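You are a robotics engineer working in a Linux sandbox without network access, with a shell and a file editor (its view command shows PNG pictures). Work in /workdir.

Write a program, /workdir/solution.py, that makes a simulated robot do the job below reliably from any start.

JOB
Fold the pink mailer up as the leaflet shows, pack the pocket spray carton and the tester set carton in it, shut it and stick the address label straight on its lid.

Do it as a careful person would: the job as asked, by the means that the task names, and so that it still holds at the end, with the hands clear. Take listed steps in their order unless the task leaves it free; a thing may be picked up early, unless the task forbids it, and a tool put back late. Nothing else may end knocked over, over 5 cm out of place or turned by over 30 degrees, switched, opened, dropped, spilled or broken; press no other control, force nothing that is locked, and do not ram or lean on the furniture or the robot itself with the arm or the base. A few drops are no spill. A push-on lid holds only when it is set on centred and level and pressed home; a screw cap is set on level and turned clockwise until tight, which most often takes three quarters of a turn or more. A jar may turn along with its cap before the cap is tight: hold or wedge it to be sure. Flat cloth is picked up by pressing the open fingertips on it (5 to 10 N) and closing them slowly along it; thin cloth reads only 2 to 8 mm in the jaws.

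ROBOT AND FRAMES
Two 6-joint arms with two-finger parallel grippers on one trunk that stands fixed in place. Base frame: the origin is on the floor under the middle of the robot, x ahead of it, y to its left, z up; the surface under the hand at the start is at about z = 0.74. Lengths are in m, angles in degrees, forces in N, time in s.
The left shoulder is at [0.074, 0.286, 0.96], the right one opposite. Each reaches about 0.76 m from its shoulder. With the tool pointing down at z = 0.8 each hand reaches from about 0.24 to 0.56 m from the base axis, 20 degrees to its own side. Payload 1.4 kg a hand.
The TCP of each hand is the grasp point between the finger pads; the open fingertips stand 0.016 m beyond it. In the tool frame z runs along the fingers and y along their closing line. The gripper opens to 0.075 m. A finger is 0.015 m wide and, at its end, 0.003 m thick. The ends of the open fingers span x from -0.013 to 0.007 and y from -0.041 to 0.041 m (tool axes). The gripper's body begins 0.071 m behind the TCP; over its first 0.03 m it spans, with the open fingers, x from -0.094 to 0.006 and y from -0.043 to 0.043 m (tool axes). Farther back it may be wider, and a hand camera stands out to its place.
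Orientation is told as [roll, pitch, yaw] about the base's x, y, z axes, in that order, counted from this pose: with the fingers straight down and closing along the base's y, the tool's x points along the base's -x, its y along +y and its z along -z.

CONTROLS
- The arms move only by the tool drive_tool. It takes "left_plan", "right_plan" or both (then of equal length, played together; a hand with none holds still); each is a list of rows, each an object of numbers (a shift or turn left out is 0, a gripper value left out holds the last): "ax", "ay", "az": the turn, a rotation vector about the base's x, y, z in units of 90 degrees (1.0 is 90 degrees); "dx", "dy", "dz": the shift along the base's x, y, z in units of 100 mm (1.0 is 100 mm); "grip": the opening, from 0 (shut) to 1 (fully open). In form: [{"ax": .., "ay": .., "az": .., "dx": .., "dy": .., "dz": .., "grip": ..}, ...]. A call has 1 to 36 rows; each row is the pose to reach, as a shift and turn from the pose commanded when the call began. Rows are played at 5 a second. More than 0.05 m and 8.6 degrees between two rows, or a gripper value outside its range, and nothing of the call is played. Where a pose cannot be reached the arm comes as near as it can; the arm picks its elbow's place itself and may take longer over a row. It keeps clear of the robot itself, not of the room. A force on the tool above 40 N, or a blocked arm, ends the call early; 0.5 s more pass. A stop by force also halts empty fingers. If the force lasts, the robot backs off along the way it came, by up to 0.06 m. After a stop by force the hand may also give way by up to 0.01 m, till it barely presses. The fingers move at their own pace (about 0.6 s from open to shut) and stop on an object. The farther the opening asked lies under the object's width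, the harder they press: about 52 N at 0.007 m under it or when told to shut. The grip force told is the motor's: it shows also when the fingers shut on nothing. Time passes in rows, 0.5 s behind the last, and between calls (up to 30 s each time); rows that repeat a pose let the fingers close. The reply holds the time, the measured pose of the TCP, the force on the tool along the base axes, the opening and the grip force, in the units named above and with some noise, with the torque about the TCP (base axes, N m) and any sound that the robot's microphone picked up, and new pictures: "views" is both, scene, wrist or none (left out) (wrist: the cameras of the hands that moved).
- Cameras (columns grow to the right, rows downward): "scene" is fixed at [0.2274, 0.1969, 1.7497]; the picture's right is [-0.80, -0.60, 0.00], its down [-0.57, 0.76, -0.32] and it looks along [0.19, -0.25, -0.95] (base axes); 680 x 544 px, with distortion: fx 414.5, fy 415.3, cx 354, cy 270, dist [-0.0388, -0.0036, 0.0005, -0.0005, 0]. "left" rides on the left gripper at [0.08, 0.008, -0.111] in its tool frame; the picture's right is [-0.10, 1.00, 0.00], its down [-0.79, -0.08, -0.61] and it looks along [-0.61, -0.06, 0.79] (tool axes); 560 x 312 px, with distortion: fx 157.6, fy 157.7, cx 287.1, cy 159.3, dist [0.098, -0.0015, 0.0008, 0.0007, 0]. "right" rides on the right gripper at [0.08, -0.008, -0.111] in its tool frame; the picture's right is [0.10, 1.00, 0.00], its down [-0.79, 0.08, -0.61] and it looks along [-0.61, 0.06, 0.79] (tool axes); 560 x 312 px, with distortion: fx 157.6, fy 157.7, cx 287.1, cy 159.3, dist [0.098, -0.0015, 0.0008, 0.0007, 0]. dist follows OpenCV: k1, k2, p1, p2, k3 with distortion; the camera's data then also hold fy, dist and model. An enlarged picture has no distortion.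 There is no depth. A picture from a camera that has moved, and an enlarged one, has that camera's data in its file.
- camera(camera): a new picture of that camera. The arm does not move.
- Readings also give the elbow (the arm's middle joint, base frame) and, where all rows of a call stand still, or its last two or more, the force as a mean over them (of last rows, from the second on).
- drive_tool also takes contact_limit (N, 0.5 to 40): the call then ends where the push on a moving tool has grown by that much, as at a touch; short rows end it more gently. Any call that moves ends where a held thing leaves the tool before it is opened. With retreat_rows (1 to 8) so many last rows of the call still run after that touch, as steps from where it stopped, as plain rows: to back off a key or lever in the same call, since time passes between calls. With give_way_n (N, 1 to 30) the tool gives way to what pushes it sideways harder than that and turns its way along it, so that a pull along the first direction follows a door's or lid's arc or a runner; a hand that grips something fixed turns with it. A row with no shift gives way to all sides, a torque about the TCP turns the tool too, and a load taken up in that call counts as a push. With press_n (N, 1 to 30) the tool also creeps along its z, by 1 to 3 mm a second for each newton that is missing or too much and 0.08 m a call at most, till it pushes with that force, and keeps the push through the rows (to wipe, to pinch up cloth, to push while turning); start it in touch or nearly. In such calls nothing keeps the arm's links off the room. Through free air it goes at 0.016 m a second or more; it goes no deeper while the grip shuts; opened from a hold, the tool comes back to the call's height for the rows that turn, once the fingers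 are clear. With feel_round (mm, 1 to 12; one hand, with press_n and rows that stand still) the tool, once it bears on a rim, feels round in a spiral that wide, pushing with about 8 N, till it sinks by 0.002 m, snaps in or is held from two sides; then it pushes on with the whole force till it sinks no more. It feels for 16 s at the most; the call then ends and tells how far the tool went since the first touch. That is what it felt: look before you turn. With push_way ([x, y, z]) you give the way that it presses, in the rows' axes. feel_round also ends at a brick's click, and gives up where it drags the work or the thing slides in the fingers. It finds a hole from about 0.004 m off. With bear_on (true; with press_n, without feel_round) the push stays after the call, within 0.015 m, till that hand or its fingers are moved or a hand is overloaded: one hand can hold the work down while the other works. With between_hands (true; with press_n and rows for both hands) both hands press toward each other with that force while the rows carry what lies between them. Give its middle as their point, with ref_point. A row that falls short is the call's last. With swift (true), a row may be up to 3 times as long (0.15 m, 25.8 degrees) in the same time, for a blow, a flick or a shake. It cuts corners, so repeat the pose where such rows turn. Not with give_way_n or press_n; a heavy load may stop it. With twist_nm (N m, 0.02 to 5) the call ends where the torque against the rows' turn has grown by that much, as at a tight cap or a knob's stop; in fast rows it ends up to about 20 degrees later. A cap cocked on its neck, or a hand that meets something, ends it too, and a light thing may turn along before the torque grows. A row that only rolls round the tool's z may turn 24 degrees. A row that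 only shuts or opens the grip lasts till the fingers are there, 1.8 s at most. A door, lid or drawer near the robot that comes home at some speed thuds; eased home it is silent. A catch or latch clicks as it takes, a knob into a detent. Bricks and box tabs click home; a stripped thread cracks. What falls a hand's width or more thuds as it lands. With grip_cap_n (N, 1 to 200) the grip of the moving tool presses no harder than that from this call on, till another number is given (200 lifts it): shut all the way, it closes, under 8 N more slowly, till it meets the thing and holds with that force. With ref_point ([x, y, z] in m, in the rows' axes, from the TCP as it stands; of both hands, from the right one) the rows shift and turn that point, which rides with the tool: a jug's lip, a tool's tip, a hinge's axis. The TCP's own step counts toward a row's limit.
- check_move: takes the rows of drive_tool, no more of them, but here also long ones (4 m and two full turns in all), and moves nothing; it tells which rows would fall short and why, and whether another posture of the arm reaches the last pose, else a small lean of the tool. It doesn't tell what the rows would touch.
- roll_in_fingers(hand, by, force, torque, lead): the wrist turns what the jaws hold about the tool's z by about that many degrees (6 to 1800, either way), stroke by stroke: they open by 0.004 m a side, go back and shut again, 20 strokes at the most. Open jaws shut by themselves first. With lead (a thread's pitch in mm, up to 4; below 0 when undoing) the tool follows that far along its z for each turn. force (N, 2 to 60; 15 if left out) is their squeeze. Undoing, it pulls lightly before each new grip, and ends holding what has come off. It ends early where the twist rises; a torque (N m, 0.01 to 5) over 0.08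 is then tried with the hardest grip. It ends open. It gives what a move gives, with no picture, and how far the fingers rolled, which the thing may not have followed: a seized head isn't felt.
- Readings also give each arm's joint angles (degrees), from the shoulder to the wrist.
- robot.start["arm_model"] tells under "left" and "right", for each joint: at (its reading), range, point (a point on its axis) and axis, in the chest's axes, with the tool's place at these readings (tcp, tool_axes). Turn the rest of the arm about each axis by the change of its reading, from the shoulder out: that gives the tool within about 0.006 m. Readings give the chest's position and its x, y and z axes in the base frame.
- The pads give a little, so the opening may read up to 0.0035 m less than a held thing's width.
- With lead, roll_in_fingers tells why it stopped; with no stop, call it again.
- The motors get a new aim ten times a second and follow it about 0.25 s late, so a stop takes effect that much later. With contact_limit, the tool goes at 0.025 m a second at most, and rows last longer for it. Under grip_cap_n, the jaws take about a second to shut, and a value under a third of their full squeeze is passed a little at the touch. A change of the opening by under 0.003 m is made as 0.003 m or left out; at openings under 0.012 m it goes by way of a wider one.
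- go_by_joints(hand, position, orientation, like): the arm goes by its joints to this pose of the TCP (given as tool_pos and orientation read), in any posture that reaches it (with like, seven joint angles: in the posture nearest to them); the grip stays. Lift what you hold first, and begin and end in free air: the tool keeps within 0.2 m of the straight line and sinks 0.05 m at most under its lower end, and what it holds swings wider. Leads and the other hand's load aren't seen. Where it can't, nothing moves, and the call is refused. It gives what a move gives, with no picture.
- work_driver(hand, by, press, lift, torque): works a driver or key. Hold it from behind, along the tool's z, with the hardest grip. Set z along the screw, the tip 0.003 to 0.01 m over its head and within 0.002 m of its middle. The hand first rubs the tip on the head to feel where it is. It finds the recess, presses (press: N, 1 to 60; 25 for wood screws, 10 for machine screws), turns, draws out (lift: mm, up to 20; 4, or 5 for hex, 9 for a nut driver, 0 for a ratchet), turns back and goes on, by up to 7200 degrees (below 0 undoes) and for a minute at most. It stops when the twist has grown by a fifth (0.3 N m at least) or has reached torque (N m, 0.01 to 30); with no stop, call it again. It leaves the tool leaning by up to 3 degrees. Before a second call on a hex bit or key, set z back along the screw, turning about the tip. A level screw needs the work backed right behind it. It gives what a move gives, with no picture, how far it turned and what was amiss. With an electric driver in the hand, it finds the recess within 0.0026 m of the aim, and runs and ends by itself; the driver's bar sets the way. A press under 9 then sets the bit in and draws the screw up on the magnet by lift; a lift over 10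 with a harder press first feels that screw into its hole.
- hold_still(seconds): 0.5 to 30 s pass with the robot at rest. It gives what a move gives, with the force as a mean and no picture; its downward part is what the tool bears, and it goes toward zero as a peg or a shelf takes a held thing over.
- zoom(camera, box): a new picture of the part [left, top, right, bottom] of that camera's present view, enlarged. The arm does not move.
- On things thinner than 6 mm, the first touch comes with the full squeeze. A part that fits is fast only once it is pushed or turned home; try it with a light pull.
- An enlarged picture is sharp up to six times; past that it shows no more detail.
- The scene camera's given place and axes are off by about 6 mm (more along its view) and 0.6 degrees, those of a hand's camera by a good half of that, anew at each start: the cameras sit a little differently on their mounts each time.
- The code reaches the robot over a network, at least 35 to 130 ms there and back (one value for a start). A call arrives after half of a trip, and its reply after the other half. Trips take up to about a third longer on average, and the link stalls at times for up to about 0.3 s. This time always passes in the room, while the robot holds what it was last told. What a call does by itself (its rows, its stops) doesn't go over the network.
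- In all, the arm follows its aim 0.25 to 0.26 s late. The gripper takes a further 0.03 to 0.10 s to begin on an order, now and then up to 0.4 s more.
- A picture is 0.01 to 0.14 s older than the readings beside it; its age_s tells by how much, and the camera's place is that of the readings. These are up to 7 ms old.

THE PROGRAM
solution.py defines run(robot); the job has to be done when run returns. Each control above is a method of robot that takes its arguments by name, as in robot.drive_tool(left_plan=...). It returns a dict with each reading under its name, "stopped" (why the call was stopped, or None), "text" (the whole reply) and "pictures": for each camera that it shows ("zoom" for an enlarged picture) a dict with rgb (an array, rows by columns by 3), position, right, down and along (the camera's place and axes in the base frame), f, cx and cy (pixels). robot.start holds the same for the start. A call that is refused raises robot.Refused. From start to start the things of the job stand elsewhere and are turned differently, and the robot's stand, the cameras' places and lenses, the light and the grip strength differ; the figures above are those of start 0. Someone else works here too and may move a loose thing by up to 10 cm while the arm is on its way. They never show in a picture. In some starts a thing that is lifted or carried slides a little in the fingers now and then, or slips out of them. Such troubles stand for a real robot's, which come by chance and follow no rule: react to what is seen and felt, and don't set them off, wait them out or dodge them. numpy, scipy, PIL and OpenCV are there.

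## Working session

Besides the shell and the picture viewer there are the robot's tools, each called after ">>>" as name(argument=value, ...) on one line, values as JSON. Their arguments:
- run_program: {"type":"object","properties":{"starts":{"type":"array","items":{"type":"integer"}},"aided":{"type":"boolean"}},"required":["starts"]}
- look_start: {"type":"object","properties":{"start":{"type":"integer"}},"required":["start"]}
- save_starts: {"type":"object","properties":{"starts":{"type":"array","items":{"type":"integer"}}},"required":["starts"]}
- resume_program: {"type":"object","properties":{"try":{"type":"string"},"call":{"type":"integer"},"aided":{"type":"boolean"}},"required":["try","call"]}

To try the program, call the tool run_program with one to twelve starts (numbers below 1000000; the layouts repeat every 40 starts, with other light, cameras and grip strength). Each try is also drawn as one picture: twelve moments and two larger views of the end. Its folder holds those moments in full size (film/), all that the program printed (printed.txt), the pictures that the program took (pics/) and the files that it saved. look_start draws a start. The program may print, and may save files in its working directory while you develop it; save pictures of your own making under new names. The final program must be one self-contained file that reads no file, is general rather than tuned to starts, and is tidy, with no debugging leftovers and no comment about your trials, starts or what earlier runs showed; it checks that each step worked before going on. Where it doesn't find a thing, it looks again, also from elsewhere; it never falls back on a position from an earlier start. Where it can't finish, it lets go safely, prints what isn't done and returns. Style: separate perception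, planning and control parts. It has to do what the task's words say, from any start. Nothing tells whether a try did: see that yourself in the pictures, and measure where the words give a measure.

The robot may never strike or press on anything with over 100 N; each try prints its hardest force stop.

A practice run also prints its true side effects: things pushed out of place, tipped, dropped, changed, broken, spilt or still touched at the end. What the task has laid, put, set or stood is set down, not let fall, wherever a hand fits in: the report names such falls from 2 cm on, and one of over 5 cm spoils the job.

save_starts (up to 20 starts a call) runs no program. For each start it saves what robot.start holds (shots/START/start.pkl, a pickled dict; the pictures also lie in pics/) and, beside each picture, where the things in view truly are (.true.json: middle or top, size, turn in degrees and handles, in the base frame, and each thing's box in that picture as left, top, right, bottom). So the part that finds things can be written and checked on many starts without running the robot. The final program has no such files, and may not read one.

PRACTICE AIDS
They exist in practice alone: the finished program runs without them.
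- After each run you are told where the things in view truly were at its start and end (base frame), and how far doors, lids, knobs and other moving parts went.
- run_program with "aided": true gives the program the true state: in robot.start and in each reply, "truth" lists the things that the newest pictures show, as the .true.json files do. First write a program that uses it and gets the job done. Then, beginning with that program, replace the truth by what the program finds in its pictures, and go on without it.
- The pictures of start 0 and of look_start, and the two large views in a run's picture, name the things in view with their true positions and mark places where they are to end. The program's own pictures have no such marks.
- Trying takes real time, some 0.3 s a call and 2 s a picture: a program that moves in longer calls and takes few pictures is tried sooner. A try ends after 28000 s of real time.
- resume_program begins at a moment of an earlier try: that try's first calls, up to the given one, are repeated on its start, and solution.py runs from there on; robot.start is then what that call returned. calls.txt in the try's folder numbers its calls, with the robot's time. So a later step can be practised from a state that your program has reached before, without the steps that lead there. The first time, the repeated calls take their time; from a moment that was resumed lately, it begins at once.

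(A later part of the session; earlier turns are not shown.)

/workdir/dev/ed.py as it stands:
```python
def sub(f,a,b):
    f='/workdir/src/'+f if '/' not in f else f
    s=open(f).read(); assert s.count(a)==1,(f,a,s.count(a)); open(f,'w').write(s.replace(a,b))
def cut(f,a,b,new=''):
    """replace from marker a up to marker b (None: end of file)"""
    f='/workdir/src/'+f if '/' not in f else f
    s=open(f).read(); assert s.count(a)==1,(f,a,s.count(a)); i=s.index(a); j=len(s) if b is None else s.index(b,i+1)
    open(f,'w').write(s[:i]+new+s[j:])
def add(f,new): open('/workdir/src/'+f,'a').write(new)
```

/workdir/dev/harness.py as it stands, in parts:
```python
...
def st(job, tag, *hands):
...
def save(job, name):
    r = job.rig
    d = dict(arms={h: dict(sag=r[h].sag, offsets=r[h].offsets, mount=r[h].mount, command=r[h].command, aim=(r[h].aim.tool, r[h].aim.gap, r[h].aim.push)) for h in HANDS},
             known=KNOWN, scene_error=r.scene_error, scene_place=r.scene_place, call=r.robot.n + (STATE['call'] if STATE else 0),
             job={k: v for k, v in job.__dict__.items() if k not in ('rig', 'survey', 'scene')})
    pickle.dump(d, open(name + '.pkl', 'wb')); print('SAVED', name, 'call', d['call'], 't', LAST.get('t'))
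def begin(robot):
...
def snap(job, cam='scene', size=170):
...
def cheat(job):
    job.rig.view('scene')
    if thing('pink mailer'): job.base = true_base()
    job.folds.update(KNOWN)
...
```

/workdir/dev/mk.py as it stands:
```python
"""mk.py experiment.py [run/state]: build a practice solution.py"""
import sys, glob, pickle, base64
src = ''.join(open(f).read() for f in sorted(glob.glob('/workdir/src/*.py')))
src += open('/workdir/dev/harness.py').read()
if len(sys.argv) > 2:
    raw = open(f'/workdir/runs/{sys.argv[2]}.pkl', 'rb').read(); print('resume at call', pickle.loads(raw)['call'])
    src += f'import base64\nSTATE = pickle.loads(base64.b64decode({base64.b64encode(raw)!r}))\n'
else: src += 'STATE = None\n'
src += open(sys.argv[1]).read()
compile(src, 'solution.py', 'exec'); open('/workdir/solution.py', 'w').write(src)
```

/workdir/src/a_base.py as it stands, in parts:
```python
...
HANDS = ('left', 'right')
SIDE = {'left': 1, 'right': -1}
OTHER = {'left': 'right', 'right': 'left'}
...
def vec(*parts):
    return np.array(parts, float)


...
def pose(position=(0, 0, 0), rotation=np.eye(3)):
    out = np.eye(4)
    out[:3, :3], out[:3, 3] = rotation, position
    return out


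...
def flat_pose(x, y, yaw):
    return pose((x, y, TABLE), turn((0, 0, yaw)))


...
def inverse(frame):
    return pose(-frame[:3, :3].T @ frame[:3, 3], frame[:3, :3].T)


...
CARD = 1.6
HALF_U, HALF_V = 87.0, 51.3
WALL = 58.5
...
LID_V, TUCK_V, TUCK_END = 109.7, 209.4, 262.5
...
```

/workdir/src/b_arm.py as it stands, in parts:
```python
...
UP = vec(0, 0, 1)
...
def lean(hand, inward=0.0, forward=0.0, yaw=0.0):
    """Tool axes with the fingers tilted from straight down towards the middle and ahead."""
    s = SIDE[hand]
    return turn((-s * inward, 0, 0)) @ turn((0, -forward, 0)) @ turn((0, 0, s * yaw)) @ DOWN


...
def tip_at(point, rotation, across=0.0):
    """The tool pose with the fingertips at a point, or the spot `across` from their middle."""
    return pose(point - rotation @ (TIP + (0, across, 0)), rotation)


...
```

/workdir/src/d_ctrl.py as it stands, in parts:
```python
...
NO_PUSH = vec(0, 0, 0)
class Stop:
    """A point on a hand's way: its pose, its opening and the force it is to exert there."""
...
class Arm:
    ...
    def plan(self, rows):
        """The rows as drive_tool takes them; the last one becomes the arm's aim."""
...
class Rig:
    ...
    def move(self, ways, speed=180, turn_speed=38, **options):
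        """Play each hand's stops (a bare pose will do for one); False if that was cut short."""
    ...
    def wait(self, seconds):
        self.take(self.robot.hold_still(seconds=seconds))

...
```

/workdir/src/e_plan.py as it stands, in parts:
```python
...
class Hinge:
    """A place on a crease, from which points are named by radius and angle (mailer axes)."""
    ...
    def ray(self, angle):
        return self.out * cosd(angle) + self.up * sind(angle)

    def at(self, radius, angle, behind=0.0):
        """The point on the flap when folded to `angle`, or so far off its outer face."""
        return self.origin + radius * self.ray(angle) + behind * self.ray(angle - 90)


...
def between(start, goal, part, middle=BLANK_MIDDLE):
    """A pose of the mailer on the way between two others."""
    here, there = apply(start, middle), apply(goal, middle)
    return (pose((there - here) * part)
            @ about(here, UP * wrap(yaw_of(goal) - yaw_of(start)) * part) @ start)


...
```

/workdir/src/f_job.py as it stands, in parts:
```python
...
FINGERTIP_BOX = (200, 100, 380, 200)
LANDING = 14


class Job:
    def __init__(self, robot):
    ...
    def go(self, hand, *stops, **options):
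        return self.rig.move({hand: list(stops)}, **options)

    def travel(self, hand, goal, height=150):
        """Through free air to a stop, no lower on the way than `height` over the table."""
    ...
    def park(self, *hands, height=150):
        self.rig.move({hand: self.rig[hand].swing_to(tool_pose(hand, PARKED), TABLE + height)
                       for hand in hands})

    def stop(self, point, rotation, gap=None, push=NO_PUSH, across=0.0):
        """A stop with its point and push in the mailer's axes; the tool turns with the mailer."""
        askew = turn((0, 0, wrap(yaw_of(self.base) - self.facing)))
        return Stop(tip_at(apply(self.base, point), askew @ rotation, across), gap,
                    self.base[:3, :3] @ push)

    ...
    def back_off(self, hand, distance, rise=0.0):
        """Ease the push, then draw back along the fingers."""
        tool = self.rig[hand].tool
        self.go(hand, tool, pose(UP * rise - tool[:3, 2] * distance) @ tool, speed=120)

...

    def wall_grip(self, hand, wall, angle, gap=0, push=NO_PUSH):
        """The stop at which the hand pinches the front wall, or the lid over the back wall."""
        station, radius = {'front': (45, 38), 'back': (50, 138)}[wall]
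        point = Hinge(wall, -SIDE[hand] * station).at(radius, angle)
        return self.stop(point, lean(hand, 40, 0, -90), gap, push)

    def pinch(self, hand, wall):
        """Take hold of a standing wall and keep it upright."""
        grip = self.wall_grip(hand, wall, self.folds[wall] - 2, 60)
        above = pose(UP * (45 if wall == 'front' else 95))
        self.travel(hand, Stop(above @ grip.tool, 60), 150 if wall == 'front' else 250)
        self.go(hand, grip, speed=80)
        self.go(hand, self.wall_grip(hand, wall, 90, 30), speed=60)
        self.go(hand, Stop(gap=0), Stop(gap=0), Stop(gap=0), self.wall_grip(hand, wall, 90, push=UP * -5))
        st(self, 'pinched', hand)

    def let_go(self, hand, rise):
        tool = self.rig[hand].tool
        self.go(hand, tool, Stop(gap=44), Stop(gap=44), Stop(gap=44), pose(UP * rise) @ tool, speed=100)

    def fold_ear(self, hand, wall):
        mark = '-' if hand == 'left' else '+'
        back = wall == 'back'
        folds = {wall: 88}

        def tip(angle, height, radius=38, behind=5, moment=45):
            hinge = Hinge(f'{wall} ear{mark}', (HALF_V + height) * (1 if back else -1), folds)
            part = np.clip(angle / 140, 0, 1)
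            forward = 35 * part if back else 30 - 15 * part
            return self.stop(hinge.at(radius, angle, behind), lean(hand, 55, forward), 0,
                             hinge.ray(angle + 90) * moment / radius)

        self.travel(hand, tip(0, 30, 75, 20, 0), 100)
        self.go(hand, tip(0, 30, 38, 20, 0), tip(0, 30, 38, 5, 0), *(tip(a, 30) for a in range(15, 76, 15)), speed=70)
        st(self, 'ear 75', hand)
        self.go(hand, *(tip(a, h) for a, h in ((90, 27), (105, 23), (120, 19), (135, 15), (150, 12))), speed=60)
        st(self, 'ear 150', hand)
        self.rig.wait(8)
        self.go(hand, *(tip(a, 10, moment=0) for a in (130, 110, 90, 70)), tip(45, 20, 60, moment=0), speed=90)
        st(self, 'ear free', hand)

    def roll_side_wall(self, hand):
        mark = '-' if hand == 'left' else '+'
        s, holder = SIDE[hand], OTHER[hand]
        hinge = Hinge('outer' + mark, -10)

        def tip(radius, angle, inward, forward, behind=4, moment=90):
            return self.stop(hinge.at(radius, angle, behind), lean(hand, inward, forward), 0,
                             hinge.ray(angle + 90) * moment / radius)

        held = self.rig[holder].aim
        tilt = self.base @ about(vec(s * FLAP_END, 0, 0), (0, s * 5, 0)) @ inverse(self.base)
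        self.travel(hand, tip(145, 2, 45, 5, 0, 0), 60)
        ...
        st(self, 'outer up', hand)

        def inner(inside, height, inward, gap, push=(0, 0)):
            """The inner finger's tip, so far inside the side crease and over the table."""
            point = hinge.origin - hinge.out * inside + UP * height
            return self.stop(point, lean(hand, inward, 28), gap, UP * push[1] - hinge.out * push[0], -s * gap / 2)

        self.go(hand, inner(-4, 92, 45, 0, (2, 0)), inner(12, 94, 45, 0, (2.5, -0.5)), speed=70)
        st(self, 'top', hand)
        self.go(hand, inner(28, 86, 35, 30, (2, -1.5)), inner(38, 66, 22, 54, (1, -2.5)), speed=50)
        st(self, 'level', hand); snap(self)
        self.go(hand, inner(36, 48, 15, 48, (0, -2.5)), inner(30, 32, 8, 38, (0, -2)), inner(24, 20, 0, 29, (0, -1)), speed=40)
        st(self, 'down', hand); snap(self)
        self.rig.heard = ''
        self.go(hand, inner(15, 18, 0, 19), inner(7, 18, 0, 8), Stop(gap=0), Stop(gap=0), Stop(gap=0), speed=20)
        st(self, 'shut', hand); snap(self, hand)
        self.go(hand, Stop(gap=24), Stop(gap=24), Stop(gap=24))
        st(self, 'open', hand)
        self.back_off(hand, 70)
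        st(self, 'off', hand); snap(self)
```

>>> resume_program(try="042_start11", call=152, aided=true)

```text
start 11: the program ran to its end; ended at 448 s after 33 calls; force stops 0; side effects: order box lid is still touched; order box flap is still touched; picture: runs/045_start11/film.png
truly, at the start (base frame, m): pink mailer middle [0.407, -0.054, 0.741], turned 8.0 degrees; pocket spray carton middle [0.256, 0.326, 0.749], turned 38.0 degrees; pink mailer inside top [0.406, -0.05, 0.742], turned 8.0 degrees; tester set carton middle [0.409, 0.368, 0.748], turned -105.0 degrees; address label middle [0.333, -0.275, 0.815], turned -90.0 degrees; pink mailer left front ear middle [0.313, -0.148, 0.741], turned to -0.0 degrees (shut 90.0, open 0.0); pink mailer left outer wall middle [0.292, -0.071, 0.741], turned to -0.0 degrees (shut 90.0, open 0.0); pink mailer left wall top middle [0.26, -0.076, 0.741], turned to -0.0 degrees (shut 90.0, open 0.0); label feeder middle [0.376, -0.275, 0.777], turned -90.0 degrees; pink mailer left inner wall middle [0.229, -0.08, 0.741], turned to -0.0 degrees (shut 90.0, open 0.0); pink mailer front wall middle [0.419, -0.133, 0.741], turned to -0.0 degrees (shut 90.0, open 0.0); pink mailer left back ear middle [0.29, 0.009, 0.741], turned to 0.0 degrees (shut 90.0, open 0.0); pink mailer left lid wing middle [0.286, 0.09, 0.741], turned to 0.0 degrees (shut 90.0, open 0.0); pink mailer tuck flap middle [0.373, 0.179, 0.741], turned to -0.0 degrees (shut 90.0, open 0.0); pink mailer lid middle [0.384, 0.104, 0.741], turned to -0.0 degrees (shut 90.0, open 0.0); pink mailer back wall middle [0.395, 0.026, 0.741], turned to -0.0 degrees (shut 90.0, open 0.0)
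truly, at the end (base frame, m): pink mailer middle [0.412, 0.017, 0.741], turned -88.0 degrees; pocket spray carton middle [0.256, 0.326, 0.749], turned 38.0 degrees; pink mailer inside top [0.416, 0.017, 0.742], turned -88.0 degrees; tester set carton middle [0.409, 0.368, 0.748], turned -105.0 degrees; address label middle [0.333, -0.275, 0.815], turned -90.0 degrees; pink mailer left wall top middle [0.409, 0.101, 0.801], turned to 74.7 degrees (shut 90.0, open 0.0); pink mailer right lid wing middle [0.471, -0.08, 0.85], turned to 0.3 degrees (shut 90.0, open 0.0); pink mailer tuck flap middle [0.468, 0.019, 0.925], turned to 0.5 degrees (shut 90.0, open 0.0); pink mailer left front ear middle [0.378, 0.1, 0.771], turned to 89.4 degrees (shut 90.0, open 0.0); pink mailer lid middle [0.467, 0.019, 0.85], turned to 2.7 degrees (shut 90.0, open 0.0); pink mailer left inner wall middle [0.409, 0.098, 0.773], turned to 104.4 degrees (shut 90.0, open 0.0); pink mailer left outer wall middle [0.409, 0.104, 0.771], turned to 89.7 degrees (shut 90.0, open 0.0); pink mailer left lid wing middle [0.464, 0.117, 0.85], turned to 0.4 degrees (shut 90.0, open 0.0); pink mailer front wall middle [0.358, 0.015, 0.77], turned to 85.0 degrees (shut 90.0, open 0.0); pink mailer right back ear middle [0.469, -0.088, 0.769], turned to -0.9 degrees (shut 90.0, open 0.0); pink mailer back wall middle [0.465, 0.019, 0.771], turned to 86.7 degrees (shut 90.0, open 0.0)
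truly, parts that move: pink mailer left front ear turns from 90 (shut) to 0 (open) degrees: -0 at the start, -0 to 90.5 on the way, 89.4 at the end; pink mailer left outer wall turns from 90 (shut) to 0 (open) degrees: -0 at the start, -0 to 90.5 on the way, 89.7 at the end; pink mailer left wall top turns from 90 (shut) to 0 (open) degrees: -0 at the start, -0 to 96.7 on the way, 74.7 at the end; pink mailer left inner wall turns from 90 (shut) to 0 (open) degrees: -0 at the start, -0 to 107.4 on the way, 104.4 at the end; pink mailer front wall turns from 90 (shut) to 0 (open) degrees: -0 at the start, -0 to 90.3 on the way, 85 at the end; pink mailer left back ear turns from 90 (shut) to 0 (open) degrees: 0 at the start, 0 to 91.4 on the way, 89.4 at the end; pink mailer left lid wing turns from 90 (shut) to 0 (open) degrees: 0 at the start, 0 to 0.5 on the way, 0.4 at the end; pink mailer tuck flap turns from 90 (shut) to 0 (open) degrees: -0 at the start, -0 to 1 on the way, 0.5 at the end
free: r:tip[ 46 -59  83] lag[-2  4  5] F[0 1 1] g44 box[ 0 -3  0] y0 t0 F=84 lbe=91 lfe=89 rbe=-1
pinched: r:tip[ 51  52 139] lag[-1 -1 -1] F[-1  1 -5] g2 box[ 2 -3  0] y0 t0 B=88 L=2 lbe=91 lfe=89 rbe=-1 [fing/lid 1, fing/tuck 1]
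SAVED ears call 161 t 418.8
tilted: r:tip[ 65  51 148] lag[-2  0  4] F[ 0 -1  1] g2 box[ 4 -6 12] y0 t5 B=85 L=1 lfe=89 rbe=-1 row=2 [fing/tuck 5]
under: l:tip[-187   -9   31] lag[ 0 -1  1] F[ 0 -1  1] g0 r:tip[ 53  51 140] lag[-3  0 -2] F[-2  1 -5] g2 box[ 5 -5  1] y0 t0 B=88 L=1 lbe=91 lfe=89 liw=8 low=14 lwt=9
outer up: l:tip[-83 -11  47] lag[-7  1 -1] F[-1 -2  2] g0 box[ 7 -4  1] y0 t0 B=88 F=84 L=1 lbe=91 lfe=90 low=90
top: l:tip[-72 -11  95] lag[-3  1  0] F[ 1 -1  0] g0 box[ 7 -6  1] y0 t0 F=84 L=3 lbe=91 lfe=90 liw=8 low=90 lwt=10
level: l:tip[-66  -9  58] lag[-8 -1 -2] F[-2 -1  0] g54 box[ 7 -6  1] y0 t0 B=86 F=84 L=3 lbe=91 lfe=89 liw=13 low=90 lwt=70
down: l:tip[-70  -6  24] lag[-7 -4 -3] F[-1  0 -1] g29 box[ 6 -6  0] y0 t0 B=86 F=85 L=3 lbe=89 lfe=89 liw=55 low=89 lwt=97 [fing/lid 3, fing/outer- 3, fing/top- 3, fing/wing- 3]
shut: l:tip[-80  -5  24] lag[-4 -5 -5] F[-1 -1 -2] g8 box[ 6 -6  0] y0 t0 B=87 F=85 L=3 lbe=90 lfe=90 liw=107 low=90 lwt=73 [fing/lid 3, fing/front ear- 2, fing/outer- 3, fing/top- 1, fing/inner- 1, fing/wing- 2]
open: l:tip[-81  -5  23] lag[-3 -5 -4] F[-1 -1 -1] g24 box[ 6 -6  0] y0 t0 B=87 F=85 L=3 lbe=89 lfe=89 liw=105 low=90 lwt=74 [fing/lid 2, fing/wing- 2]
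off: l:tip[-79 -38  86] lag[-2 -1 -1] F[-1  0 -1] g24 box[ 6 -6  0] y0 t0 F=85 L=3 lbe=89 lfe=89 liw=104 low=90 lwt=75
SAVED left call 185 t 447.5
```

```bash
cd /workdir; cat > /tmp/e.py <<'EOF'
exec(open('/workdir/dev/ed.py').read())
add('f_job.py', '''
    def press_wall_top(self, hand, station=0):
        point = vec(-SIDE[hand] * (HALF_U - 3), station, WALL + CARD)
        rotation = lean(hand, 10, 10, -70)
        self.travel(hand, self.stop(point + UP * 14, rotation, 0), 80)
        self.go(hand, self.stop(point, rotation), Stop(push=UP * -12), speed=LANDING)
        st(self, 'pressed', hand)
        self.back_off(hand, 40)
        st(self, 'off', hand)

    def carry(self, hand, goal):
        """Slide the mailer to a pose by the wall that the hand pinches."""
        aim = self.rig[hand].aim
        held = inverse(self.base) @ aim.tool
        self.go(hand, *(between(self.base, goal, part, vec(0, 0, 0)) @ held for part in np.linspace(0, 1, 10)),
                Stop(push=aim.push), speed=80, turn_speed=30)
        self.base = goal
        st(self, 'carried', hand)
''')
sub('f_job.py', "hinge = Hinge('outer' + mark, -10)", "hinge = Hinge('outer' + mark, -13)")
sub('f_job.py', "        st(self, 'level', hand); snap(self)\n", "        st(self, 'level', hand)\n")
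sub('f_job.py', "        st(self, 'down', hand); snap(self)\n", "        st(self, 'down', hand)\n")
sub('f_job.py', "        st(self, 'shut', hand); snap(self, hand)\n", "        st(self, 'shut', hand)\n")
sub('f_job.py', "        st(self, 'open', hand)\n", "")
sub('f_job.py', "        st(self, 'off', hand); snap(self)\n", "        st(self, 'off', hand)\n")
sub('f_job.py', "        st(self, 'ear 75', hand)\n", "")
EOF
python3 /tmp/e.py; cat > dev/x5.py <<'EOF'
def run(robot):
    job = begin(robot); rig = job.rig
    cheat(job)
    job.press_wall_top('left'); print([l for l in rig.heard.split('\n') if 'click' in l or 'sound' in l])
    job.let_go('right', 100); job.park('right', height=250); snap(job)
    cheat(job)
    job.pinch('left', 'front')
    job.carry('left', flat_pose(400, 60, -90))
    job.fold_ear('right', 'back')
    job.fold_ear('right', 'front')
    job.roll_side_wall('right')
    job.press_wall_top('right'); print([l for l in rig.heard.split('\n') if 'click' in l or 'sound' in l])
    job.let_go('left', 60); job.park('left', 'right'); snap(job); st(job, 'end')
    save(job, 'tray')
EOF
python3 dev/mk.py dev/x5.py 045_start11/left
```

```text
resume at call 185
```

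>>> resume_program(try="045_start11", call=185, aided=true)

```text
start 11: the program ran to its end; ended at 554 s after 60 calls; force stops 1, the hardest at 40 N; side effects: none; picture: runs/046_start11/film.png
truly, at the start (base frame, m): pink mailer middle [0.407, -0.054, 0.741], turned 8.0 degrees; pocket spray carton middle [0.256, 0.326, 0.749], turned 38.0 degrees; pink mailer inside top [0.406, -0.05, 0.742], turned 8.0 degrees; tester set carton middle [0.409, 0.368, 0.748], turned -105.0 degrees; address label middle [0.333, -0.275, 0.815], turned -90.0 degrees; pink mailer left front ear middle [0.313, -0.148, 0.741], turned to -0.0 degrees (shut 90.0, open 0.0); pink mailer left outer wall middle [0.292, -0.071, 0.741], turned to -0.0 degrees (shut 90.0, open 0.0); pink mailer left wall top middle [0.26, -0.076, 0.741], turned to -0.0 degrees (shut 90.0, open 0.0); label feeder middle [0.376, -0.275, 0.777], turned -90.0 degrees; pink mailer left inner wall middle [0.229, -0.08, 0.741], turned to -0.0 degrees (shut 90.0, open 0.0); pink mailer front wall middle [0.419, -0.133, 0.741], turned to -0.0 degrees (shut 90.0, open 0.0); pink mailer left back ear middle [0.29, 0.009, 0.741], turned to 0.0 degrees (shut 90.0, open 0.0); pink mailer left lid wing middle [0.286, 0.09, 0.741], turned to 0.0 degrees (shut 90.0, open 0.0); pink mailer tuck flap middle [0.373, 0.179, 0.741], turned to -0.0 degrees (shut 90.0, open 0.0); pink mailer lid middle [0.384, 0.104, 0.741], turned to -0.0 degrees (shut 90.0, open 0.0); pink mailer back wall middle [0.395, 0.026, 0.741], turned to -0.0 degrees (shut 90.0, open 0.0)
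truly, at the end (base frame, m): pink mailer middle [0.4, 0.073, 0.741], turned -89.0 degrees; pocket spray carton middle [0.256, 0.326, 0.749], turned 38.0 degrees; pink mailer inside top [0.404, 0.073, 0.742], turned -89.0 degrees; tester set carton middle [0.409, 0.368, 0.748], turned -105.0 degrees; address label middle [0.333, -0.275, 0.815], turned -90.0 degrees; label feeder middle [0.376, -0.275, 0.777], turned -90.0 degrees; pink mailer left lid wing middle [0.451, 0.173, 0.85], turned to 0.4 degrees (shut 90.0, open 0.0); pink mailer left wall top middle [0.399, 0.157, 0.8], turned to 84.3 degrees (shut 90.0, open 0.0); pink mailer left front ear middle [0.37, 0.157, 0.769], turned to 89.4 degrees (shut 90.0, open 0.0); pink mailer left outer wall middle [0.398, 0.16, 0.771], turned to 89.5 degrees (shut 90.0, open 0.0); pink mailer left inner wall middle [0.399, 0.154, 0.772], turned to 95.0 degrees (shut 90.0, open 0.0); pink mailer left back ear middle [0.428, 0.158, 0.769], turned to 89.4 degrees (shut 90.0, open 0.0); pink mailer right inner wall middle [0.404, -0.107, 0.742], turned to 0.5 degrees (shut 90.0, open 0.0)
truly, parts that move: pink mailer left front ear turns from 90 (shut) to 0 (open) degrees: -0 at the start, -0 to 90.5 on the way, 89.4 at the end; pink mailer left outer wall turns from 90 (shut) to 0 (open) degrees: -0 at the start, -0 to 90.5 on the way, 89.5 at the end; pink mailer left wall top turns from 90 (shut) to 0 (open) degrees: -0 at the start, -0 to 96.7 on the way, 84.3 at the end; pink mailer left inner wall turns from 90 (shut) to 0 (open) degrees: -0 at the start, -0 to 107.4 on the way, 95 at the end; pink mailer front wall turns from 90 (shut) to 0 (open) degrees: -0 at the start, -0 to 90.3 on the way, 90 at the end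; pink mailer left back ear turns from 90 (shut) to 0 (open) degrees: 0 at the start, 0 to 91.4 on the way, 89.4 at the end; pink mailer left lid wing turns from 90 (shut) to 0 (open) degrees: 0 at the start, 0 to 0.5 on the way, 0.4 at the end; pink mailer tuck flap turns from 90 (shut) to 0 (open) degrees: -0 at the start, -0 to 1 on the way, 0.5 at the end
g[ 0 -2  0] F[ 0 -1 -4] g2 box[2 3 1] y-0 t0 B=88 F=90 L=2 lbe=89 lfe=89 liw=95 low=90 lwt=84 [fing/front 1]
ear 150: r:tip[55 31 16] lag[-1 -2 -2] F[-1  1 -1] g0 box[1 3 0] y-0 t0 B=89 F=90 lbe=89 lfe=89 liw=95 low=90 lwt=84 rbe=155 [fing/wing+ 1, carr/wing+ 1]
ear free: r:tip[130  13  21] lag[0 0 1] F[ 0 -1  0] g0 box[0 3 0] y-0 t0 F=90 lbe=89 lfe=89 liw=95 low=90 lwt=84 rbe=92
ear 150: r:tip[ 54 -31  14] lag[0 3 0] F[-1 -1 -1] g0 box[0 3 0] y-0 t0 B=89 F=90 lbe=89 lfe=89 liw=95 low=90 lwt=84 rbe=92 rfe=157 [fing/front 2, fing/front ear+ 1]
ear free: r:tip[131 -14  19] lag[0 1 3] F[1 0 1] g0 box[0 3 0] y-0 t0 F=90 lbe=89 lfe=89 liw=95 low=90 lwt=84 rbe=92 rfe=94
!!STOP stopped in row 9 (right hand): the force on the tool passed its limit at 40 N (the readings are from after the stop); the commanded pose is now the measured one
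tilted: l:tip[-54 -55  45] lag[5 4 8] F[0 0 3] g2 box[-6 -1 12] y1 t4 B=89 F=90 lbe=89 lfe=89 liw=95 low=90 lwt=84 [fing/front 2]
under: r:tip[212  -2  35] lag[-26 -11  -2] F[-10   0  -6] g0 l:tip[-49 -55  38] lag[4 4 1] F[ 2  1 -6] g2 box[-5 -1  0] y1 t0 B=89 F=90 lbe=89 lfe=89 liw=95 low=90 lwt=84
outer up: r:tip[ 84 -21  42] lag[5 8 4] F[-1  0  2] g0 box[-4 -1  0] y1 t0 F=90 lbe=89 lfe=89 liw=95 low=90 lwt=84 rbe=92 rfe=94
top: r:tip[ 74 -21  91] lag[1 8 4] F[-2  1  0] g0 box[-4 -1  0] y1 t0 F=90 L=1 lbe=89 lfe=89 liw=95 low=90 lwt=84 rbe=92 rfe=94
level: r:tip[ 83 -26  41] lag[-9 13 16] F[ 1 -1  2] g54 box[-4 -1  0] y1 t0 F=90 lbe=89 lfe=89 liw=95 low=90 lwt=84 rbe=92 rfe=94
down: r:tip[ 86 -18   9] lag[-8  5 12] F[ 1 -1  4] g29 box[-4 -1  0] y1 t0 F=90 lbe=89 lfe=89 liw=95 low=90 lwt=84 rbe=92 rfe=94 [fing/front 2]
shut: r:tip[ 83 -17   8] lag[ 1  4 10] F[ 3 -2  6] g2 box[-3 -1  1] y1 t0 F=90 lbe=89 lfe=89 liw=95 low=90 lwt=84 rbe=92 rfe=89 [fing/front 3, fing/front ear+ 0]
off: r:tip[ 87 -46  60] lag[-3 -3 10] F[ 2 -3  6] g24 box[-2 -2  0] y-0 t0 F=90 lbe=89 lfe=89 liw=95 low=90 lwt=84 rbe=91 rfe=89
!!TEXT ['the right forearm leant on something, up to 6 N']
pressed: r:tip[ 89 -10  36] lag[-5 10 24] F[ 0  0 -4] g0 box[-2 -2  0] y-0 t0 F=90 lbe=89 lfe=89 liw=95 low=90 lwt=84 rbe=91 rfe=93 [carr/lid 1, carr/tuck 3, carr/HAND 19]
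!!TEXT ['the right forearm leant on something, up to 5 N']
off: r:tip[100 -17  68] lag[-5  1  8] F[-1  0  3] g0 box[-2 -2  0] y-0 t0 F=90 lbe=89 lfe=89 liw=95 low=90 lwt=84 rbe=91 rfe=93 [carr/lid 6, carr/tuck 3]
[]
end: box[-2 -2  0] y-0 t0 lbe=89 lfe=89 liw=95 low=90 lwt=84
SAVED tray call 245 t 553.8
```

```bash
cd /workdir; head -8 runs/046_start11/printed.txt | cut -c1-260
```

```text
!!TEXT ['heard: click']
pressed: l:tip[-83   3  64] lag[-1 -3 -4] F[  0   0 -13] g0 box[0 0 0] y0 t0 B=87 F=87 L=3 lbe=89 lfe=89 liw=95 low=90 lwt=84 [fing/lid 5, carr/lid 3, carr/tuck 1]
off: l:tip[-90  -5  99] lag[0 1 3] F[-1 -1  1] g0 box[0 0 1] y0 t1 F=88 L=2 lbe=89 lfe=89 liw=95 low=90 lwt=84 [carr/tuck 4]
['heard: clicktime_s: 456.6']
pinched: l:tip[-46 -52  39] lag[1 1 0] F[ 0  0 -5] g2 box[0 0 0] y0 t0 B=88 F=90 L=2 lbe=89 lfe=89 liw=95 low=90 lwt=84 [fing/front 1]
carried: l:tip[-45 -50  38] lag[ 0 -2  0] F[ 0 -1 -4] g2 box[2 3 1] y-0 t0 B=88 F=90 L=2 lbe=89 lfe=89 liw=95 low=90 lwt=84 [fing/front 1]
ear 150: r:tip[55 31 16] lag[-1 -2 -2] F[-1  1 -1] g0 box[1 3 0] y-0 t0 B=89 F=90 lbe=89 lfe=89 liw=95 low=90 lwt=84 rbe=155 [fing/wing+ 1, carr/wing+ 1]
ear free: r:tip[130  13  21] lag[0 0 1] F[ 0 -1  0] g0 box[0 3 0] y-0 t0 F=90 lbe=89 lfe=89 liw=95 low=90 lwt=84 rbe=92
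```

View /workdir/runs/046_start11/film.png

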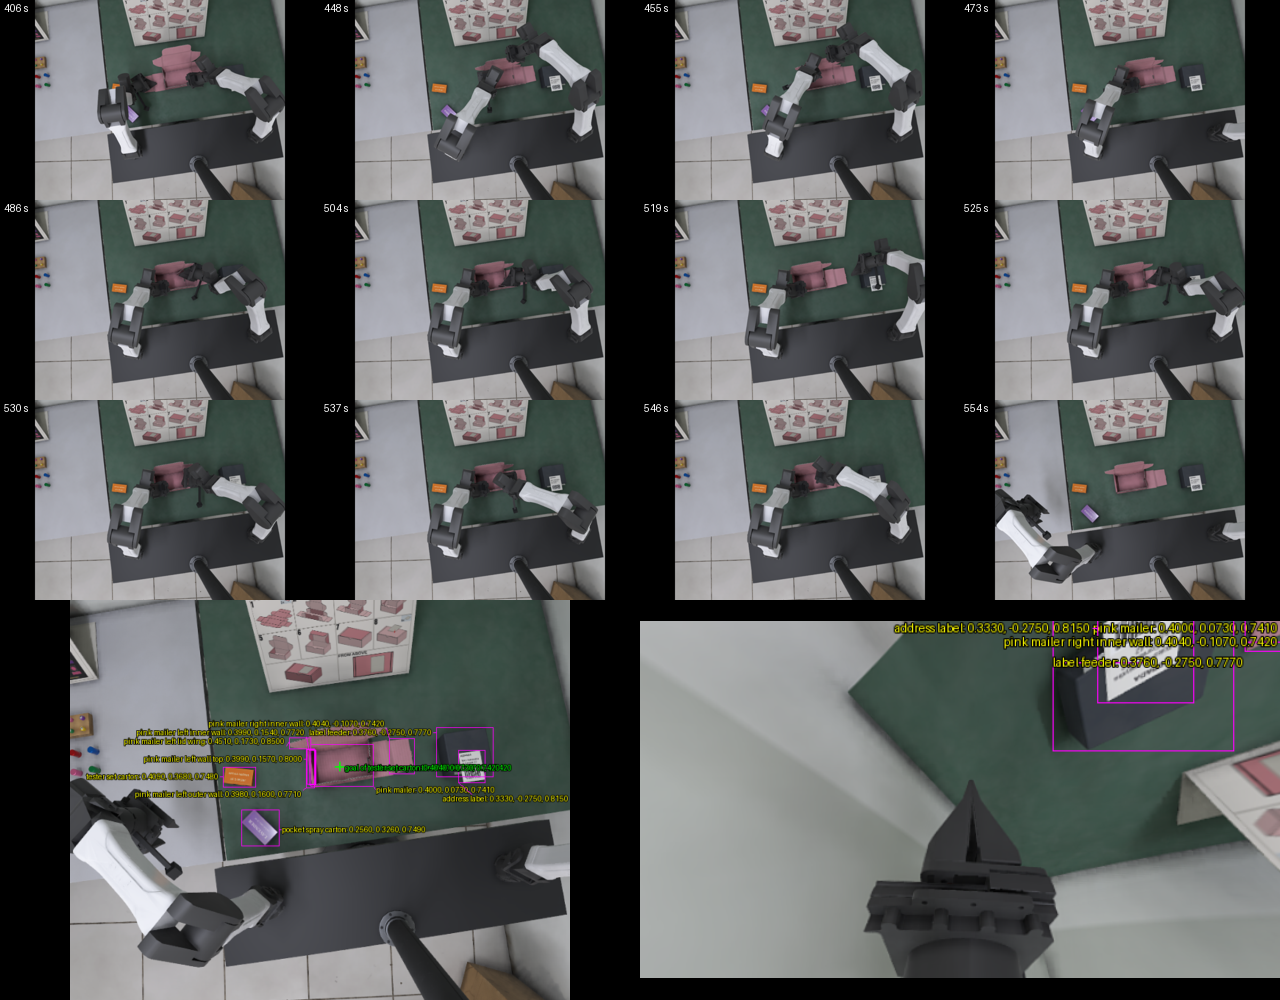

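```bash
cd /workdir; cat > /tmp/e.py <<'EOF'
exec(open('/workdir/dev/ed.py').read())
cut('f_job.py', '    def fold_ear(self', '        def inner(inside', '''    def poke(self, hand, tips, returns, height):
        """Push a small flap round and far beyond its place, so that it stays there."""
        self.travel(hand, tips[0], height)
        self.go(hand, *tips[1:], speed=70)
        st(self, 'bent', hand)
        self.rig.wait(8)
        self.go(hand, *returns, speed=90)
        st(self, 'free', hand)

    def fold_ear(self, hand, wall):
        back = wall == 'back'
        hinge = Hinge(f'{wall} ear{MARK[hand]}', (HALF_V + 26) * (1 if back else -1), {wall: 89})

        def tip(angle, radius=36, behind=5, moment=45):
            part = np.clip(angle / 130, 0, 1)
            rotation = lean(hand, 45 + 17 * part, 35 * part if back else 30 - 15 * part)
            return self.stop(hinge.at(radius, angle, behind) - UP * 8 * part, rotation, 0,
                             hinge.ray(angle + 90) * moment / radius)

        start = tip(0, 38, 22, 0)
        self.poke(hand, [Stop(pose(-start.tool[:3, 2] * 70) @ start.tool, 0), start, tip(0, 38, 5, 0),
                         *map(tip, range(15, 151, 15))],
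                  [*(tip(a, moment=0) for a in (130, 110, 90, 70)),
                   Stop(pose(UP * 40) @ tip(45, 50).tool)], 90)

    def fold_wing(self, hand):
        hinge = Hinge('wing' + MARK[hand], LID_V + 60, {'back': 89})

        def tip(angle, radius=38, behind=5, moment=45):
            part = np.clip(angle / 130, 0, 1)
            return self.stop(hinge.at(radius, angle, behind), lean(hand, 60, 35 * part), 0,
                             hinge.ray(angle + 90) * moment / radius)

        self.poke(hand, [tip(0, 75, 30, 0), tip(0, 38, 30, 0), tip(0, 38, 5, 0),
                         *map(tip, range(15, 166, 15))],
                  [*(tip(a, moment=0) for a in (140, 115, 90, 65)), tip(45, 70, moment=0)], 130)

    def fold_tuck(self, hand):
        hinge = Hinge('tuck', -SIDE[hand] * 15, {'back': 89})

        def tip(angle, radius=36, behind=4, moment=120):
            return self.stop(hinge.at(radius, angle, behind), lean(hand, 25, 5, -90), 0,
                             hinge.ray(angle + 90) * moment / radius)

        self.poke(hand, [tip(0, 75, 25, 0), tip(0, 38, 25, 0), tip(0, 38, 4, 0),
                         *map(tip, range(15, 106, 15))],
                  [*(tip(a, moment=0) for a in (85, 65, 45)), tip(35, 75, moment=0)], 240)

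    def shut_lid(self, hand):
        station = -SIDE[hand] * 5

        def straddle(lid, tuck, gap, forward, push=NO_PUSH, radius=33):
            """The front finger on the tuck flap, the other one over the lid."""
            point = Hinge('tuck', station, {'back': 89, 'lid': lid}).at(radius, tuck, 1.5)
            return self.stop(point, lean(hand, 12, forward, -90), gap, push, -SIDE[hand] * gap / 2)

        first = straddle(0, 55, 56, 0)
        self.travel(hand, Stop(pose(UP * 25) @ first.tool, 56), 230)
        for step in ((0, 65, 56, 0), (10, 85, 56, 0, vec(0, -0.5, -2)), (25, 95, 52, 0, vec(0, 0, -2.5)), (40, 104, 46, 5, vec(0, 0, -2.5)),
                     (52, 112, 40, 14, vec(0, 0, -2.5)), (60, 112, 38, 20, vec(0, 0, -2.5)), (68, 110, 38, 24, vec(0, 0, -2.5))):
            self.go(hand, straddle(*step), speed=50)
            st(self, step[:2], hand)
        snap(self)
        lid = Hinge('lid', station, {'back': 89})

        def press(angle, gap, force):
            return self.stop(lid.at(68, angle, 1.5), lean(hand, 12, 20, -90), gap, UP * -force, SIDE[hand] * gap / 2)

        self.go(hand, press(68, 60, 3), speed=40); st(self, 'released', hand)
        self.go(hand, press(80, 70, 4), press(90, 70, 5), Stop(push=UP * -10), speed=30)
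        st(self, 'down', hand)
        self.rig.wait(10)
        self.back_off(hand, 80)
        st(self, 'off', hand)

    def roll_side_wall(self, hand):
        s, holder = SIDE[hand], OTHER[hand]
        hinge = Hinge('outer' + MARK[hand], -13)

        def tip(radius, angle, inward, forward, behind=4, moment=90):
            return self.stop(hinge.at(radius, angle, behind), lean(hand, inward, forward), 0,
                             hinge.ray(angle + 90) * moment / radius)

        def below(radius):
            return self.stop(hinge.at(radius, 0) + UP * 72, lean(hand, 48, 8), 0)

        held = self.rig[holder].aim
        self.travel(hand, below(145), 90)
        self.go(holder, held.tool, pose(UP * 100) @ held.tool, speed=80)
        st(self, 'lifted', holder)
        self.go(hand, below(112), speed=70)
        self.rig.move({holder: [pose(UP * 50) @ held.tool, pose(UP * 4) @ held.tool],
                       hand: [below(108), tip(98, 46, 50, 18, moment=0)]}, speed=60)
        self.go(holder, held.tool, held, speed=LANDING)
        st(self, 'under', hand, holder)
        self.go(hand, tip(70, 58, 55, 25), tip(45, 70, 55, 28), tip(45, 92, 50, 28, moment=150), speed=70)
        st(self, 'outer up', hand)

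''')
cut('f_job.py', '    def wall_grip(self', '    def let_go(', '''    def wall_grip(self, hand, wall, angle, gap=0, push=NO_PUSH):
        """The stop at which the hand pinches the front wall, or the lid at its top or wing."""
        crease, station, radius, inward = GRIPS[wall]
        point = Hinge(crease, -SIDE[hand] * station).at(radius, angle)
        return self.stop(point, lean(hand, inward, 0, -90), gap, push)

    def pinch(self, hand, wall):
        """Take hold of a standing wall and keep it upright."""
        grip = self.wall_grip(hand, wall, self.folds[GRIPS[wall][0]] - 2, 60)
        away = {'front': UP * 45, 'back': UP * 95, 'wing': -grip.tool[:3, 2] * 85}[wall]
        self.travel(hand, Stop(pose(away) @ grip.tool, 60), 250 if wall == 'back' else 150)
        self.go(hand, grip, speed=80)
        self.go(hand, self.wall_grip(hand, wall, 90, 30), speed=60)
        self.go(hand, Stop(gap=0), Stop(gap=0), Stop(gap=0), self.wall_grip(hand, wall, 90, push=UP * -5))
        self.away = away
        st(self, 'pinched', hand)

''')
cut('f_job.py', '    def let_go(', '    def poke(', '''    def let_go(self, hand):
        tool = self.rig[hand].tool
        self.go(hand, tool, Stop(gap=44), Stop(gap=44), Stop(gap=44), pose(self.away) @ tool, speed=100)

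''')
sub('f_job.py', "LANDING = 14\n", "LANDING = 14\nMARK = {'left': '-', 'right': '+'}\nGRIPS = {'front': ('front', 45, 38, 40), 'back': ('back', 50, 138, 40), 'wing': ('back', 64, 112, 70)}\n")
sub('f_job.py', "rotation = lean(hand, 10, 10, -70)", "rotation = lean(hand, 12, 22, -70)")
sub('f_job.py', "def press_wall_top(self, hand, station=0):", "def press_wall_top(self, hand, station=-3):")
sub('f_job.py', "        st(self, 'top', hand)\n", "")
sub('f_job.py', "        st(self, 'pressed', hand)\n", "")
sub('f_job.py', "        st(self, 'off', hand)\n\n    def press_wall", "\n    def press_wall")
EOF
python3 /tmp/e.py; cat > dev/x5.py <<'EOF'
def run(robot):
    job = begin(robot); rig = job.rig
    cheat(job)
    job.press_wall_top('left'); job.away = UP * 95
    job.let_go('right'); job.park('right', height=250)
    cheat(job)
    job.pinch('left', 'front')
    job.carry('left', flat_pose(400, 40, -90))
    job.fold_ear('right', 'back')
    job.fold_ear('right', 'front')
    job.roll_side_wall('right')
    job.press_wall_top('right')
    job.let_go('left'); job.park('left', 'right'); snap(job); st(job, 'end')
    save(job, 'tray')
EOF
python3 dev/mk.py dev/x5.py 045_start11/left
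```

```text
resume at call 185
```

>>> resume_program(try="045_start11", call=185, aided=true)

```text
start 11: the program ran to its end; ended at 549 s after 54 calls; force stops 0; side effects: none; picture: runs/047_start11/film.png
truly, at the start (base frame, m): pink mailer middle [0.407, -0.054, 0.741], turned 8.0 degrees; pocket spray carton middle [0.256, 0.326, 0.749], turned 38.0 degrees; pink mailer inside top [0.406, -0.05, 0.742], turned 8.0 degrees; tester set carton middle [0.409, 0.368, 0.748], turned -105.0 degrees; address label middle [0.333, -0.275, 0.815], turned -90.0 degrees; pink mailer left front ear middle [0.313, -0.148, 0.741], turned to -0.0 degrees (shut 90.0, open 0.0); pink mailer left outer wall middle [0.292, -0.071, 0.741], turned to -0.0 degrees (shut 90.0, open 0.0); pink mailer left wall top middle [0.26, -0.076, 0.741], turned to -0.0 degrees (shut 90.0, open 0.0); label feeder middle [0.376, -0.275, 0.777], turned -90.0 degrees; pink mailer left inner wall middle [0.229, -0.08, 0.741], turned to -0.0 degrees (shut 90.0, open 0.0); pink mailer front wall middle [0.419, -0.133, 0.741], turned to -0.0 degrees (shut 90.0, open 0.0); pink mailer left back ear middle [0.29, 0.009, 0.741], turned to 0.0 degrees (shut 90.0, open 0.0); pink mailer left lid wing middle [0.286, 0.09, 0.741], turned to 0.0 degrees (shut 90.0, open 0.0); pink mailer tuck flap middle [0.373, 0.179, 0.741], turned to -0.0 degrees (shut 90.0, open 0.0); pink mailer lid middle [0.384, 0.104, 0.741], turned to -0.0 degrees (shut 90.0, open 0.0); pink mailer back wall middle [0.395, 0.026, 0.741], turned to -0.0 degrees (shut 90.0, open 0.0)
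truly, at the end (base frame, m): pink mailer middle [0.406, 0.054, 0.741], turned -88.0 degrees; pocket spray carton middle [0.256, 0.326, 0.749], turned 38.0 degrees; pink mailer inside top [0.41, 0.054, 0.742], turned -88.0 degrees; tester set carton middle [0.409, 0.368, 0.748], turned -105.0 degrees; address label middle [0.333, -0.275, 0.815], turned -90.0 degrees; label feeder middle [0.376, -0.275, 0.777], turned -90.0 degrees; pink mailer left lid wing middle [0.454, 0.154, 0.85], turned to 0.4 degrees (shut 90.0, open 0.0); pink mailer left wall top middle [0.403, 0.138, 0.8], turned to 84.0 degrees (shut 90.0, open 0.0); pink mailer left front ear middle [0.374, 0.137, 0.769], turned to 89.4 degrees (shut 90.0, open 0.0); pink mailer left outer wall middle [0.403, 0.141, 0.771], turned to 89.5 degrees (shut 90.0, open 0.0); pink mailer right inner wall middle [0.411, -0.109, 0.771], turned to 1.3 degrees (shut 90.0, open 0.0); pink mailer left inner wall middle [0.403, 0.135, 0.772], turned to 95.3 degrees (shut 90.0, open 0.0)
truly, parts that move: pink mailer left front ear turns from 90 (shut) to 0 (open) degrees: -0 at the start, -0 to 89.4 on the way, 89.4 at the end; pink mailer left outer wall turns from 90 (shut) to 0 (open) degrees: -0 at the start, -0 to 89.7 on the way, 89.5 at the end; pink mailer left wall top turns from 90 (shut) to 0 (open) degrees: -0 at the start, -0 to 84.1 on the way, 84 at the end; pink mailer left inner wall turns from 90 (shut) to 0 (open) degrees: -0 at the start, -0 to 104.4 on the way, 95.3 at the end; pink mailer front wall turns from 90 (shut) to 0 (open) degrees: -0 at the start, -0 to 90.2 on the way, 90.1 at the end; pink mailer left back ear turns from 90 (shut) to 0 (open) degrees: 0 at the start, 0 to 0 on the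 way, 0 at the end; pink mailer left lid wing turns from 90 (shut) to 0 (open) degrees: 0 at the start, 0 to 0.4 on the way, 0.4 at the end; pink mailer tuck flap turns from 90 (shut) to 0 (open) degrees: -0 at the start, -0 to 0.5 on the way, 0.5 at the end
!!TEXT ['heard: click']
off: l:tip[-89 -14  99] lag[ 0 -2  1] F[ 0 -1  1] g0 box[0 0 1] y0 t1 B=88 F=88 L=2 lfe=89 liw=95 low=90 lwt=84
pinched: l:tip[-47 -51  39] lag[ 2 -1  0] F[ 0  0 -5] g2 box[0 1 0] y0 t0 B=88 F=90 L=2 lfe=89 liw=95 low=90 lwt=84 [fing/front 1]
carried: l:tip[-47 -49  38] lag[ 2 -3  1] F[-1 -2 -4] g2 box[1 3 0] y-0 t0 B=88 F=90 L=2 lfe=89 liw=95 low=90 lwt=84 [fing/front 2]
bent: r:tip[56 30 25] lag[-1  0 -6] F[-4  3 -2] g0 box[0 3 0] y-0 t0 B=89 F=90 lfe=89 liw=95 low=90 lwt=84 rbe=151 [fing/wing+ 1]
free: r:tip[123  16  62] lag[0 4 2] F[0 1 0] g0 box[0 3 0] y-0 t0 F=90 lfe=89 liw=95 low=90 lwt=84 rbe=89
!!TEXT ["right hand out of reach, approached as far as the arm can: row 7 (row 7: the arm would meet the robot's body; short by 0.018 m and 0.0 degrees)"]
!!TEXT ["right hand out of reach, approached as far as the arm can: row 1 (row 1: the arm would meet the robot's body; short by 0.012 m and 0.0 degrees)"]
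bent: r:tip[ 164 -109   89] lag[0 0 0] F[-2  2 -2] g0 box[0 3 0] y-0 t0 B=89 F=90 L=1 lfe=89 liw=95 low=90 lwt=84
!!TEXT ["right hand out of reach, approached as far as the arm can: row 1 (row 1: the arm would meet the robot's body; short by 0.014 m and 3.0 degrees)"]
free: r:tip[ 165 -109   89] lag[0 0 0] F[-2  2 -2] g0 box[0 3 0] y-0 t0 B=89 F=90 L=1 lfe=89 liw=95 low=90 lwt=84
lifted: l:tip[-48 -53 134] lag[3 2 5] F[ 0 -1  1] g2 box[-1 -1 97] y-0 t1 B=89 F=90 lfe=89 liw=95 low=90 lwt=84
under: r:tip[164 -10  61] lag[-6 -3  7] F[-1 -1  2] g0 l:tip[-48 -51  38] lag[ 3 -1  1] F[ 0 -1 -5] g2 box[-3  3  0] y1 t0 F=90 lfe=89 liw=95 low=90 lwt=84 rbe=89 riw=11 row=3 rwt=60
outer up: r:tip[ 79 -18  50] lag[11  5 -4] F[0 0 1] g0 box[-3  3  0] y1 t0 F=90 lfe=89 liw=95 low=90 lwt=84 rbe=89 riw=1 rwt=60
level: r:tip[ 76 -24  49] lag[-2 11  8] F[-1  1 -1] g54 box[-3  3  0] y1 t0 F=90 lfe=89 liw=95 low=90 lwt=84 rbe=89 riw=1 rwt=59
down: r:tip[ 80 -17  16] lag[-2  4  5] F[0 0 1] g29 box[-3  3  0] y1 t0 F=90 lfe=89 liw=95 low=90 lwt=84 rbe=89 riw=1 rwt=59 [fing/front 2, fing/front ear+ 3]
shut: r:tip[ 83 -16  14] lag[1 3 4] F[ 2 -1  3] g0 box[-3  3  0] y1 t0 F=90 lfe=89 liw=95 low=90 lwt=84 rbe=89 riw=1 rwt=59 [fing/front 2, fing/front ear+ 3]
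off: r:tip[113 -41  62] lag[-3 -4  2] F[ 0 -2  2] g0 box[-3  3  0] y1 t0 F=90 lfe=89 liw=95 low=90 lwt=84 rbe=89 rfe=-1 riw=1 rwt=59
end: box[-3  3  0] y1 t0 lfe=89 liw=95 low=90 lwt=84 riw=1
SAVED tray call 239 t 548.8
```

```bash
cd /workdir; cat > /tmp/e.py <<'EOF'
exec(open('/workdir/dev/ed.py').read())
sub('f_job.py', "35 * part if back else 30 - 15 * part)", "35 * part if back else 20 - 13 * part)")
sub('f_job.py', "[Stop(pose(-start.tool[:3, 2] * 70) @ start.tool, 0), start,", "[Stop(pose(UP * 45) @ start.tool, 0), start,")
cut('f_job.py', "        def below(radius):", "        self.go(holder, held.tool, held, speed=LANDING)", '''        def below(radius, angle, lift):
            return self.stop(hinge.at(radius, angle) + UP * lift, lean(hand, 55, 10 + angle / 5), 0)

        held = self.rig[holder].aim
        self.travel(hand, below(148, -11, 100), 90)
        self.go(holder, held.tool, pose(UP * 100) @ held.tool, speed=80)
        st(self, 'lifted', holder)
        self.go(hand, below(114, -15, 100), speed=70)
        steps = [(np.interp(lift, (4, 80, 100), (90, 100, 114)), np.interp(lift, (4, 100), (42, -15)), lift)
                 for lift in range(94, 3, -10)]
        self.rig.move({holder: [pose(UP * lift) @ held.tool for _, _, lift in steps],
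                       hand: [below(*step) for step in steps]})
''')
EOF
python3 /tmp/e.py; cat > dev/x7.py <<'EOF'
import re
def run(robot):
    job = begin(robot); rig = job.rig
    job.park(*HANDS)
    def rows(hand, tools):
        a = rig[hand]; keep = a.command, a.aim
        p = a.plan([Stop(t, 0) for t in tools]); a.command, a.aim = keep
        return p
    def first(text):
        m = re.search(r'row (\d+)[^\n]*?(body|other arm|that pose|itself|own)', text)
        return (int(m.group(1)), m.group(2)) if m else None
    shown = False
    for name, R in (('down', lean('right')), ('f30', lean('right', 0, 30)), ('i45f30', lean('right', 45, 30)), ('i40y', lean('right', 40, 0, -90)), ('y', lean('right', 0, 0, -90))):
        out = []
        for z in (750, 830, 920, 1000):
            for y in (0, -120, -300):
                xs = np.arange(380, 100, -10)
                tools = [tip_at(vec(380, -150, 950), R)] + [tip_at(vec(x, y, z), R) for x in xs]
                t = robot.check_move(right_plan=rows('right', tools))['text']
                if not shown: print(t[:500]); shown = True
                f = first(t); out.append(f'{xs[f[0]-2]}{f[1][0]}' if f else '-')
            out.append('|')
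        print(name, ' '.join(out))
    for name, L, R in (('down', (0, 0, 0), (0, 0, 0)), ('yaw', (0, 0, -90), (0, 0, -90)), ('in20', (20, 0, 0), (20, 0, 0)), ('y40/f28', (40, 0, -90), (0, 28, 0)), ('y40/y12', (40, 0, -90), (12, 22, -70))):
        out = []
        for dx, dz in ((0, 0), (60, 0), (0, 100)):
            ys = np.arange(-220, 60, 10)
            r = [tip_at(vec(380, y, 770), lean('right', *R)) for y in ys]
            l = [tip_at(vec(380 + dx, 40, 770 + dz), lean('left', *L))] * len(ys)
            f = first(robot.check_move(right_plan=rows('right', r), left_plan=rows('left', l))['text'])
            out.append(f'{40 - ys[f[0]-1]}{f[1][0]}' if f else '-')
        print(name, out)
EOF
python3 dev/mk.py dev/x7.py
```

```text
(no output)
```

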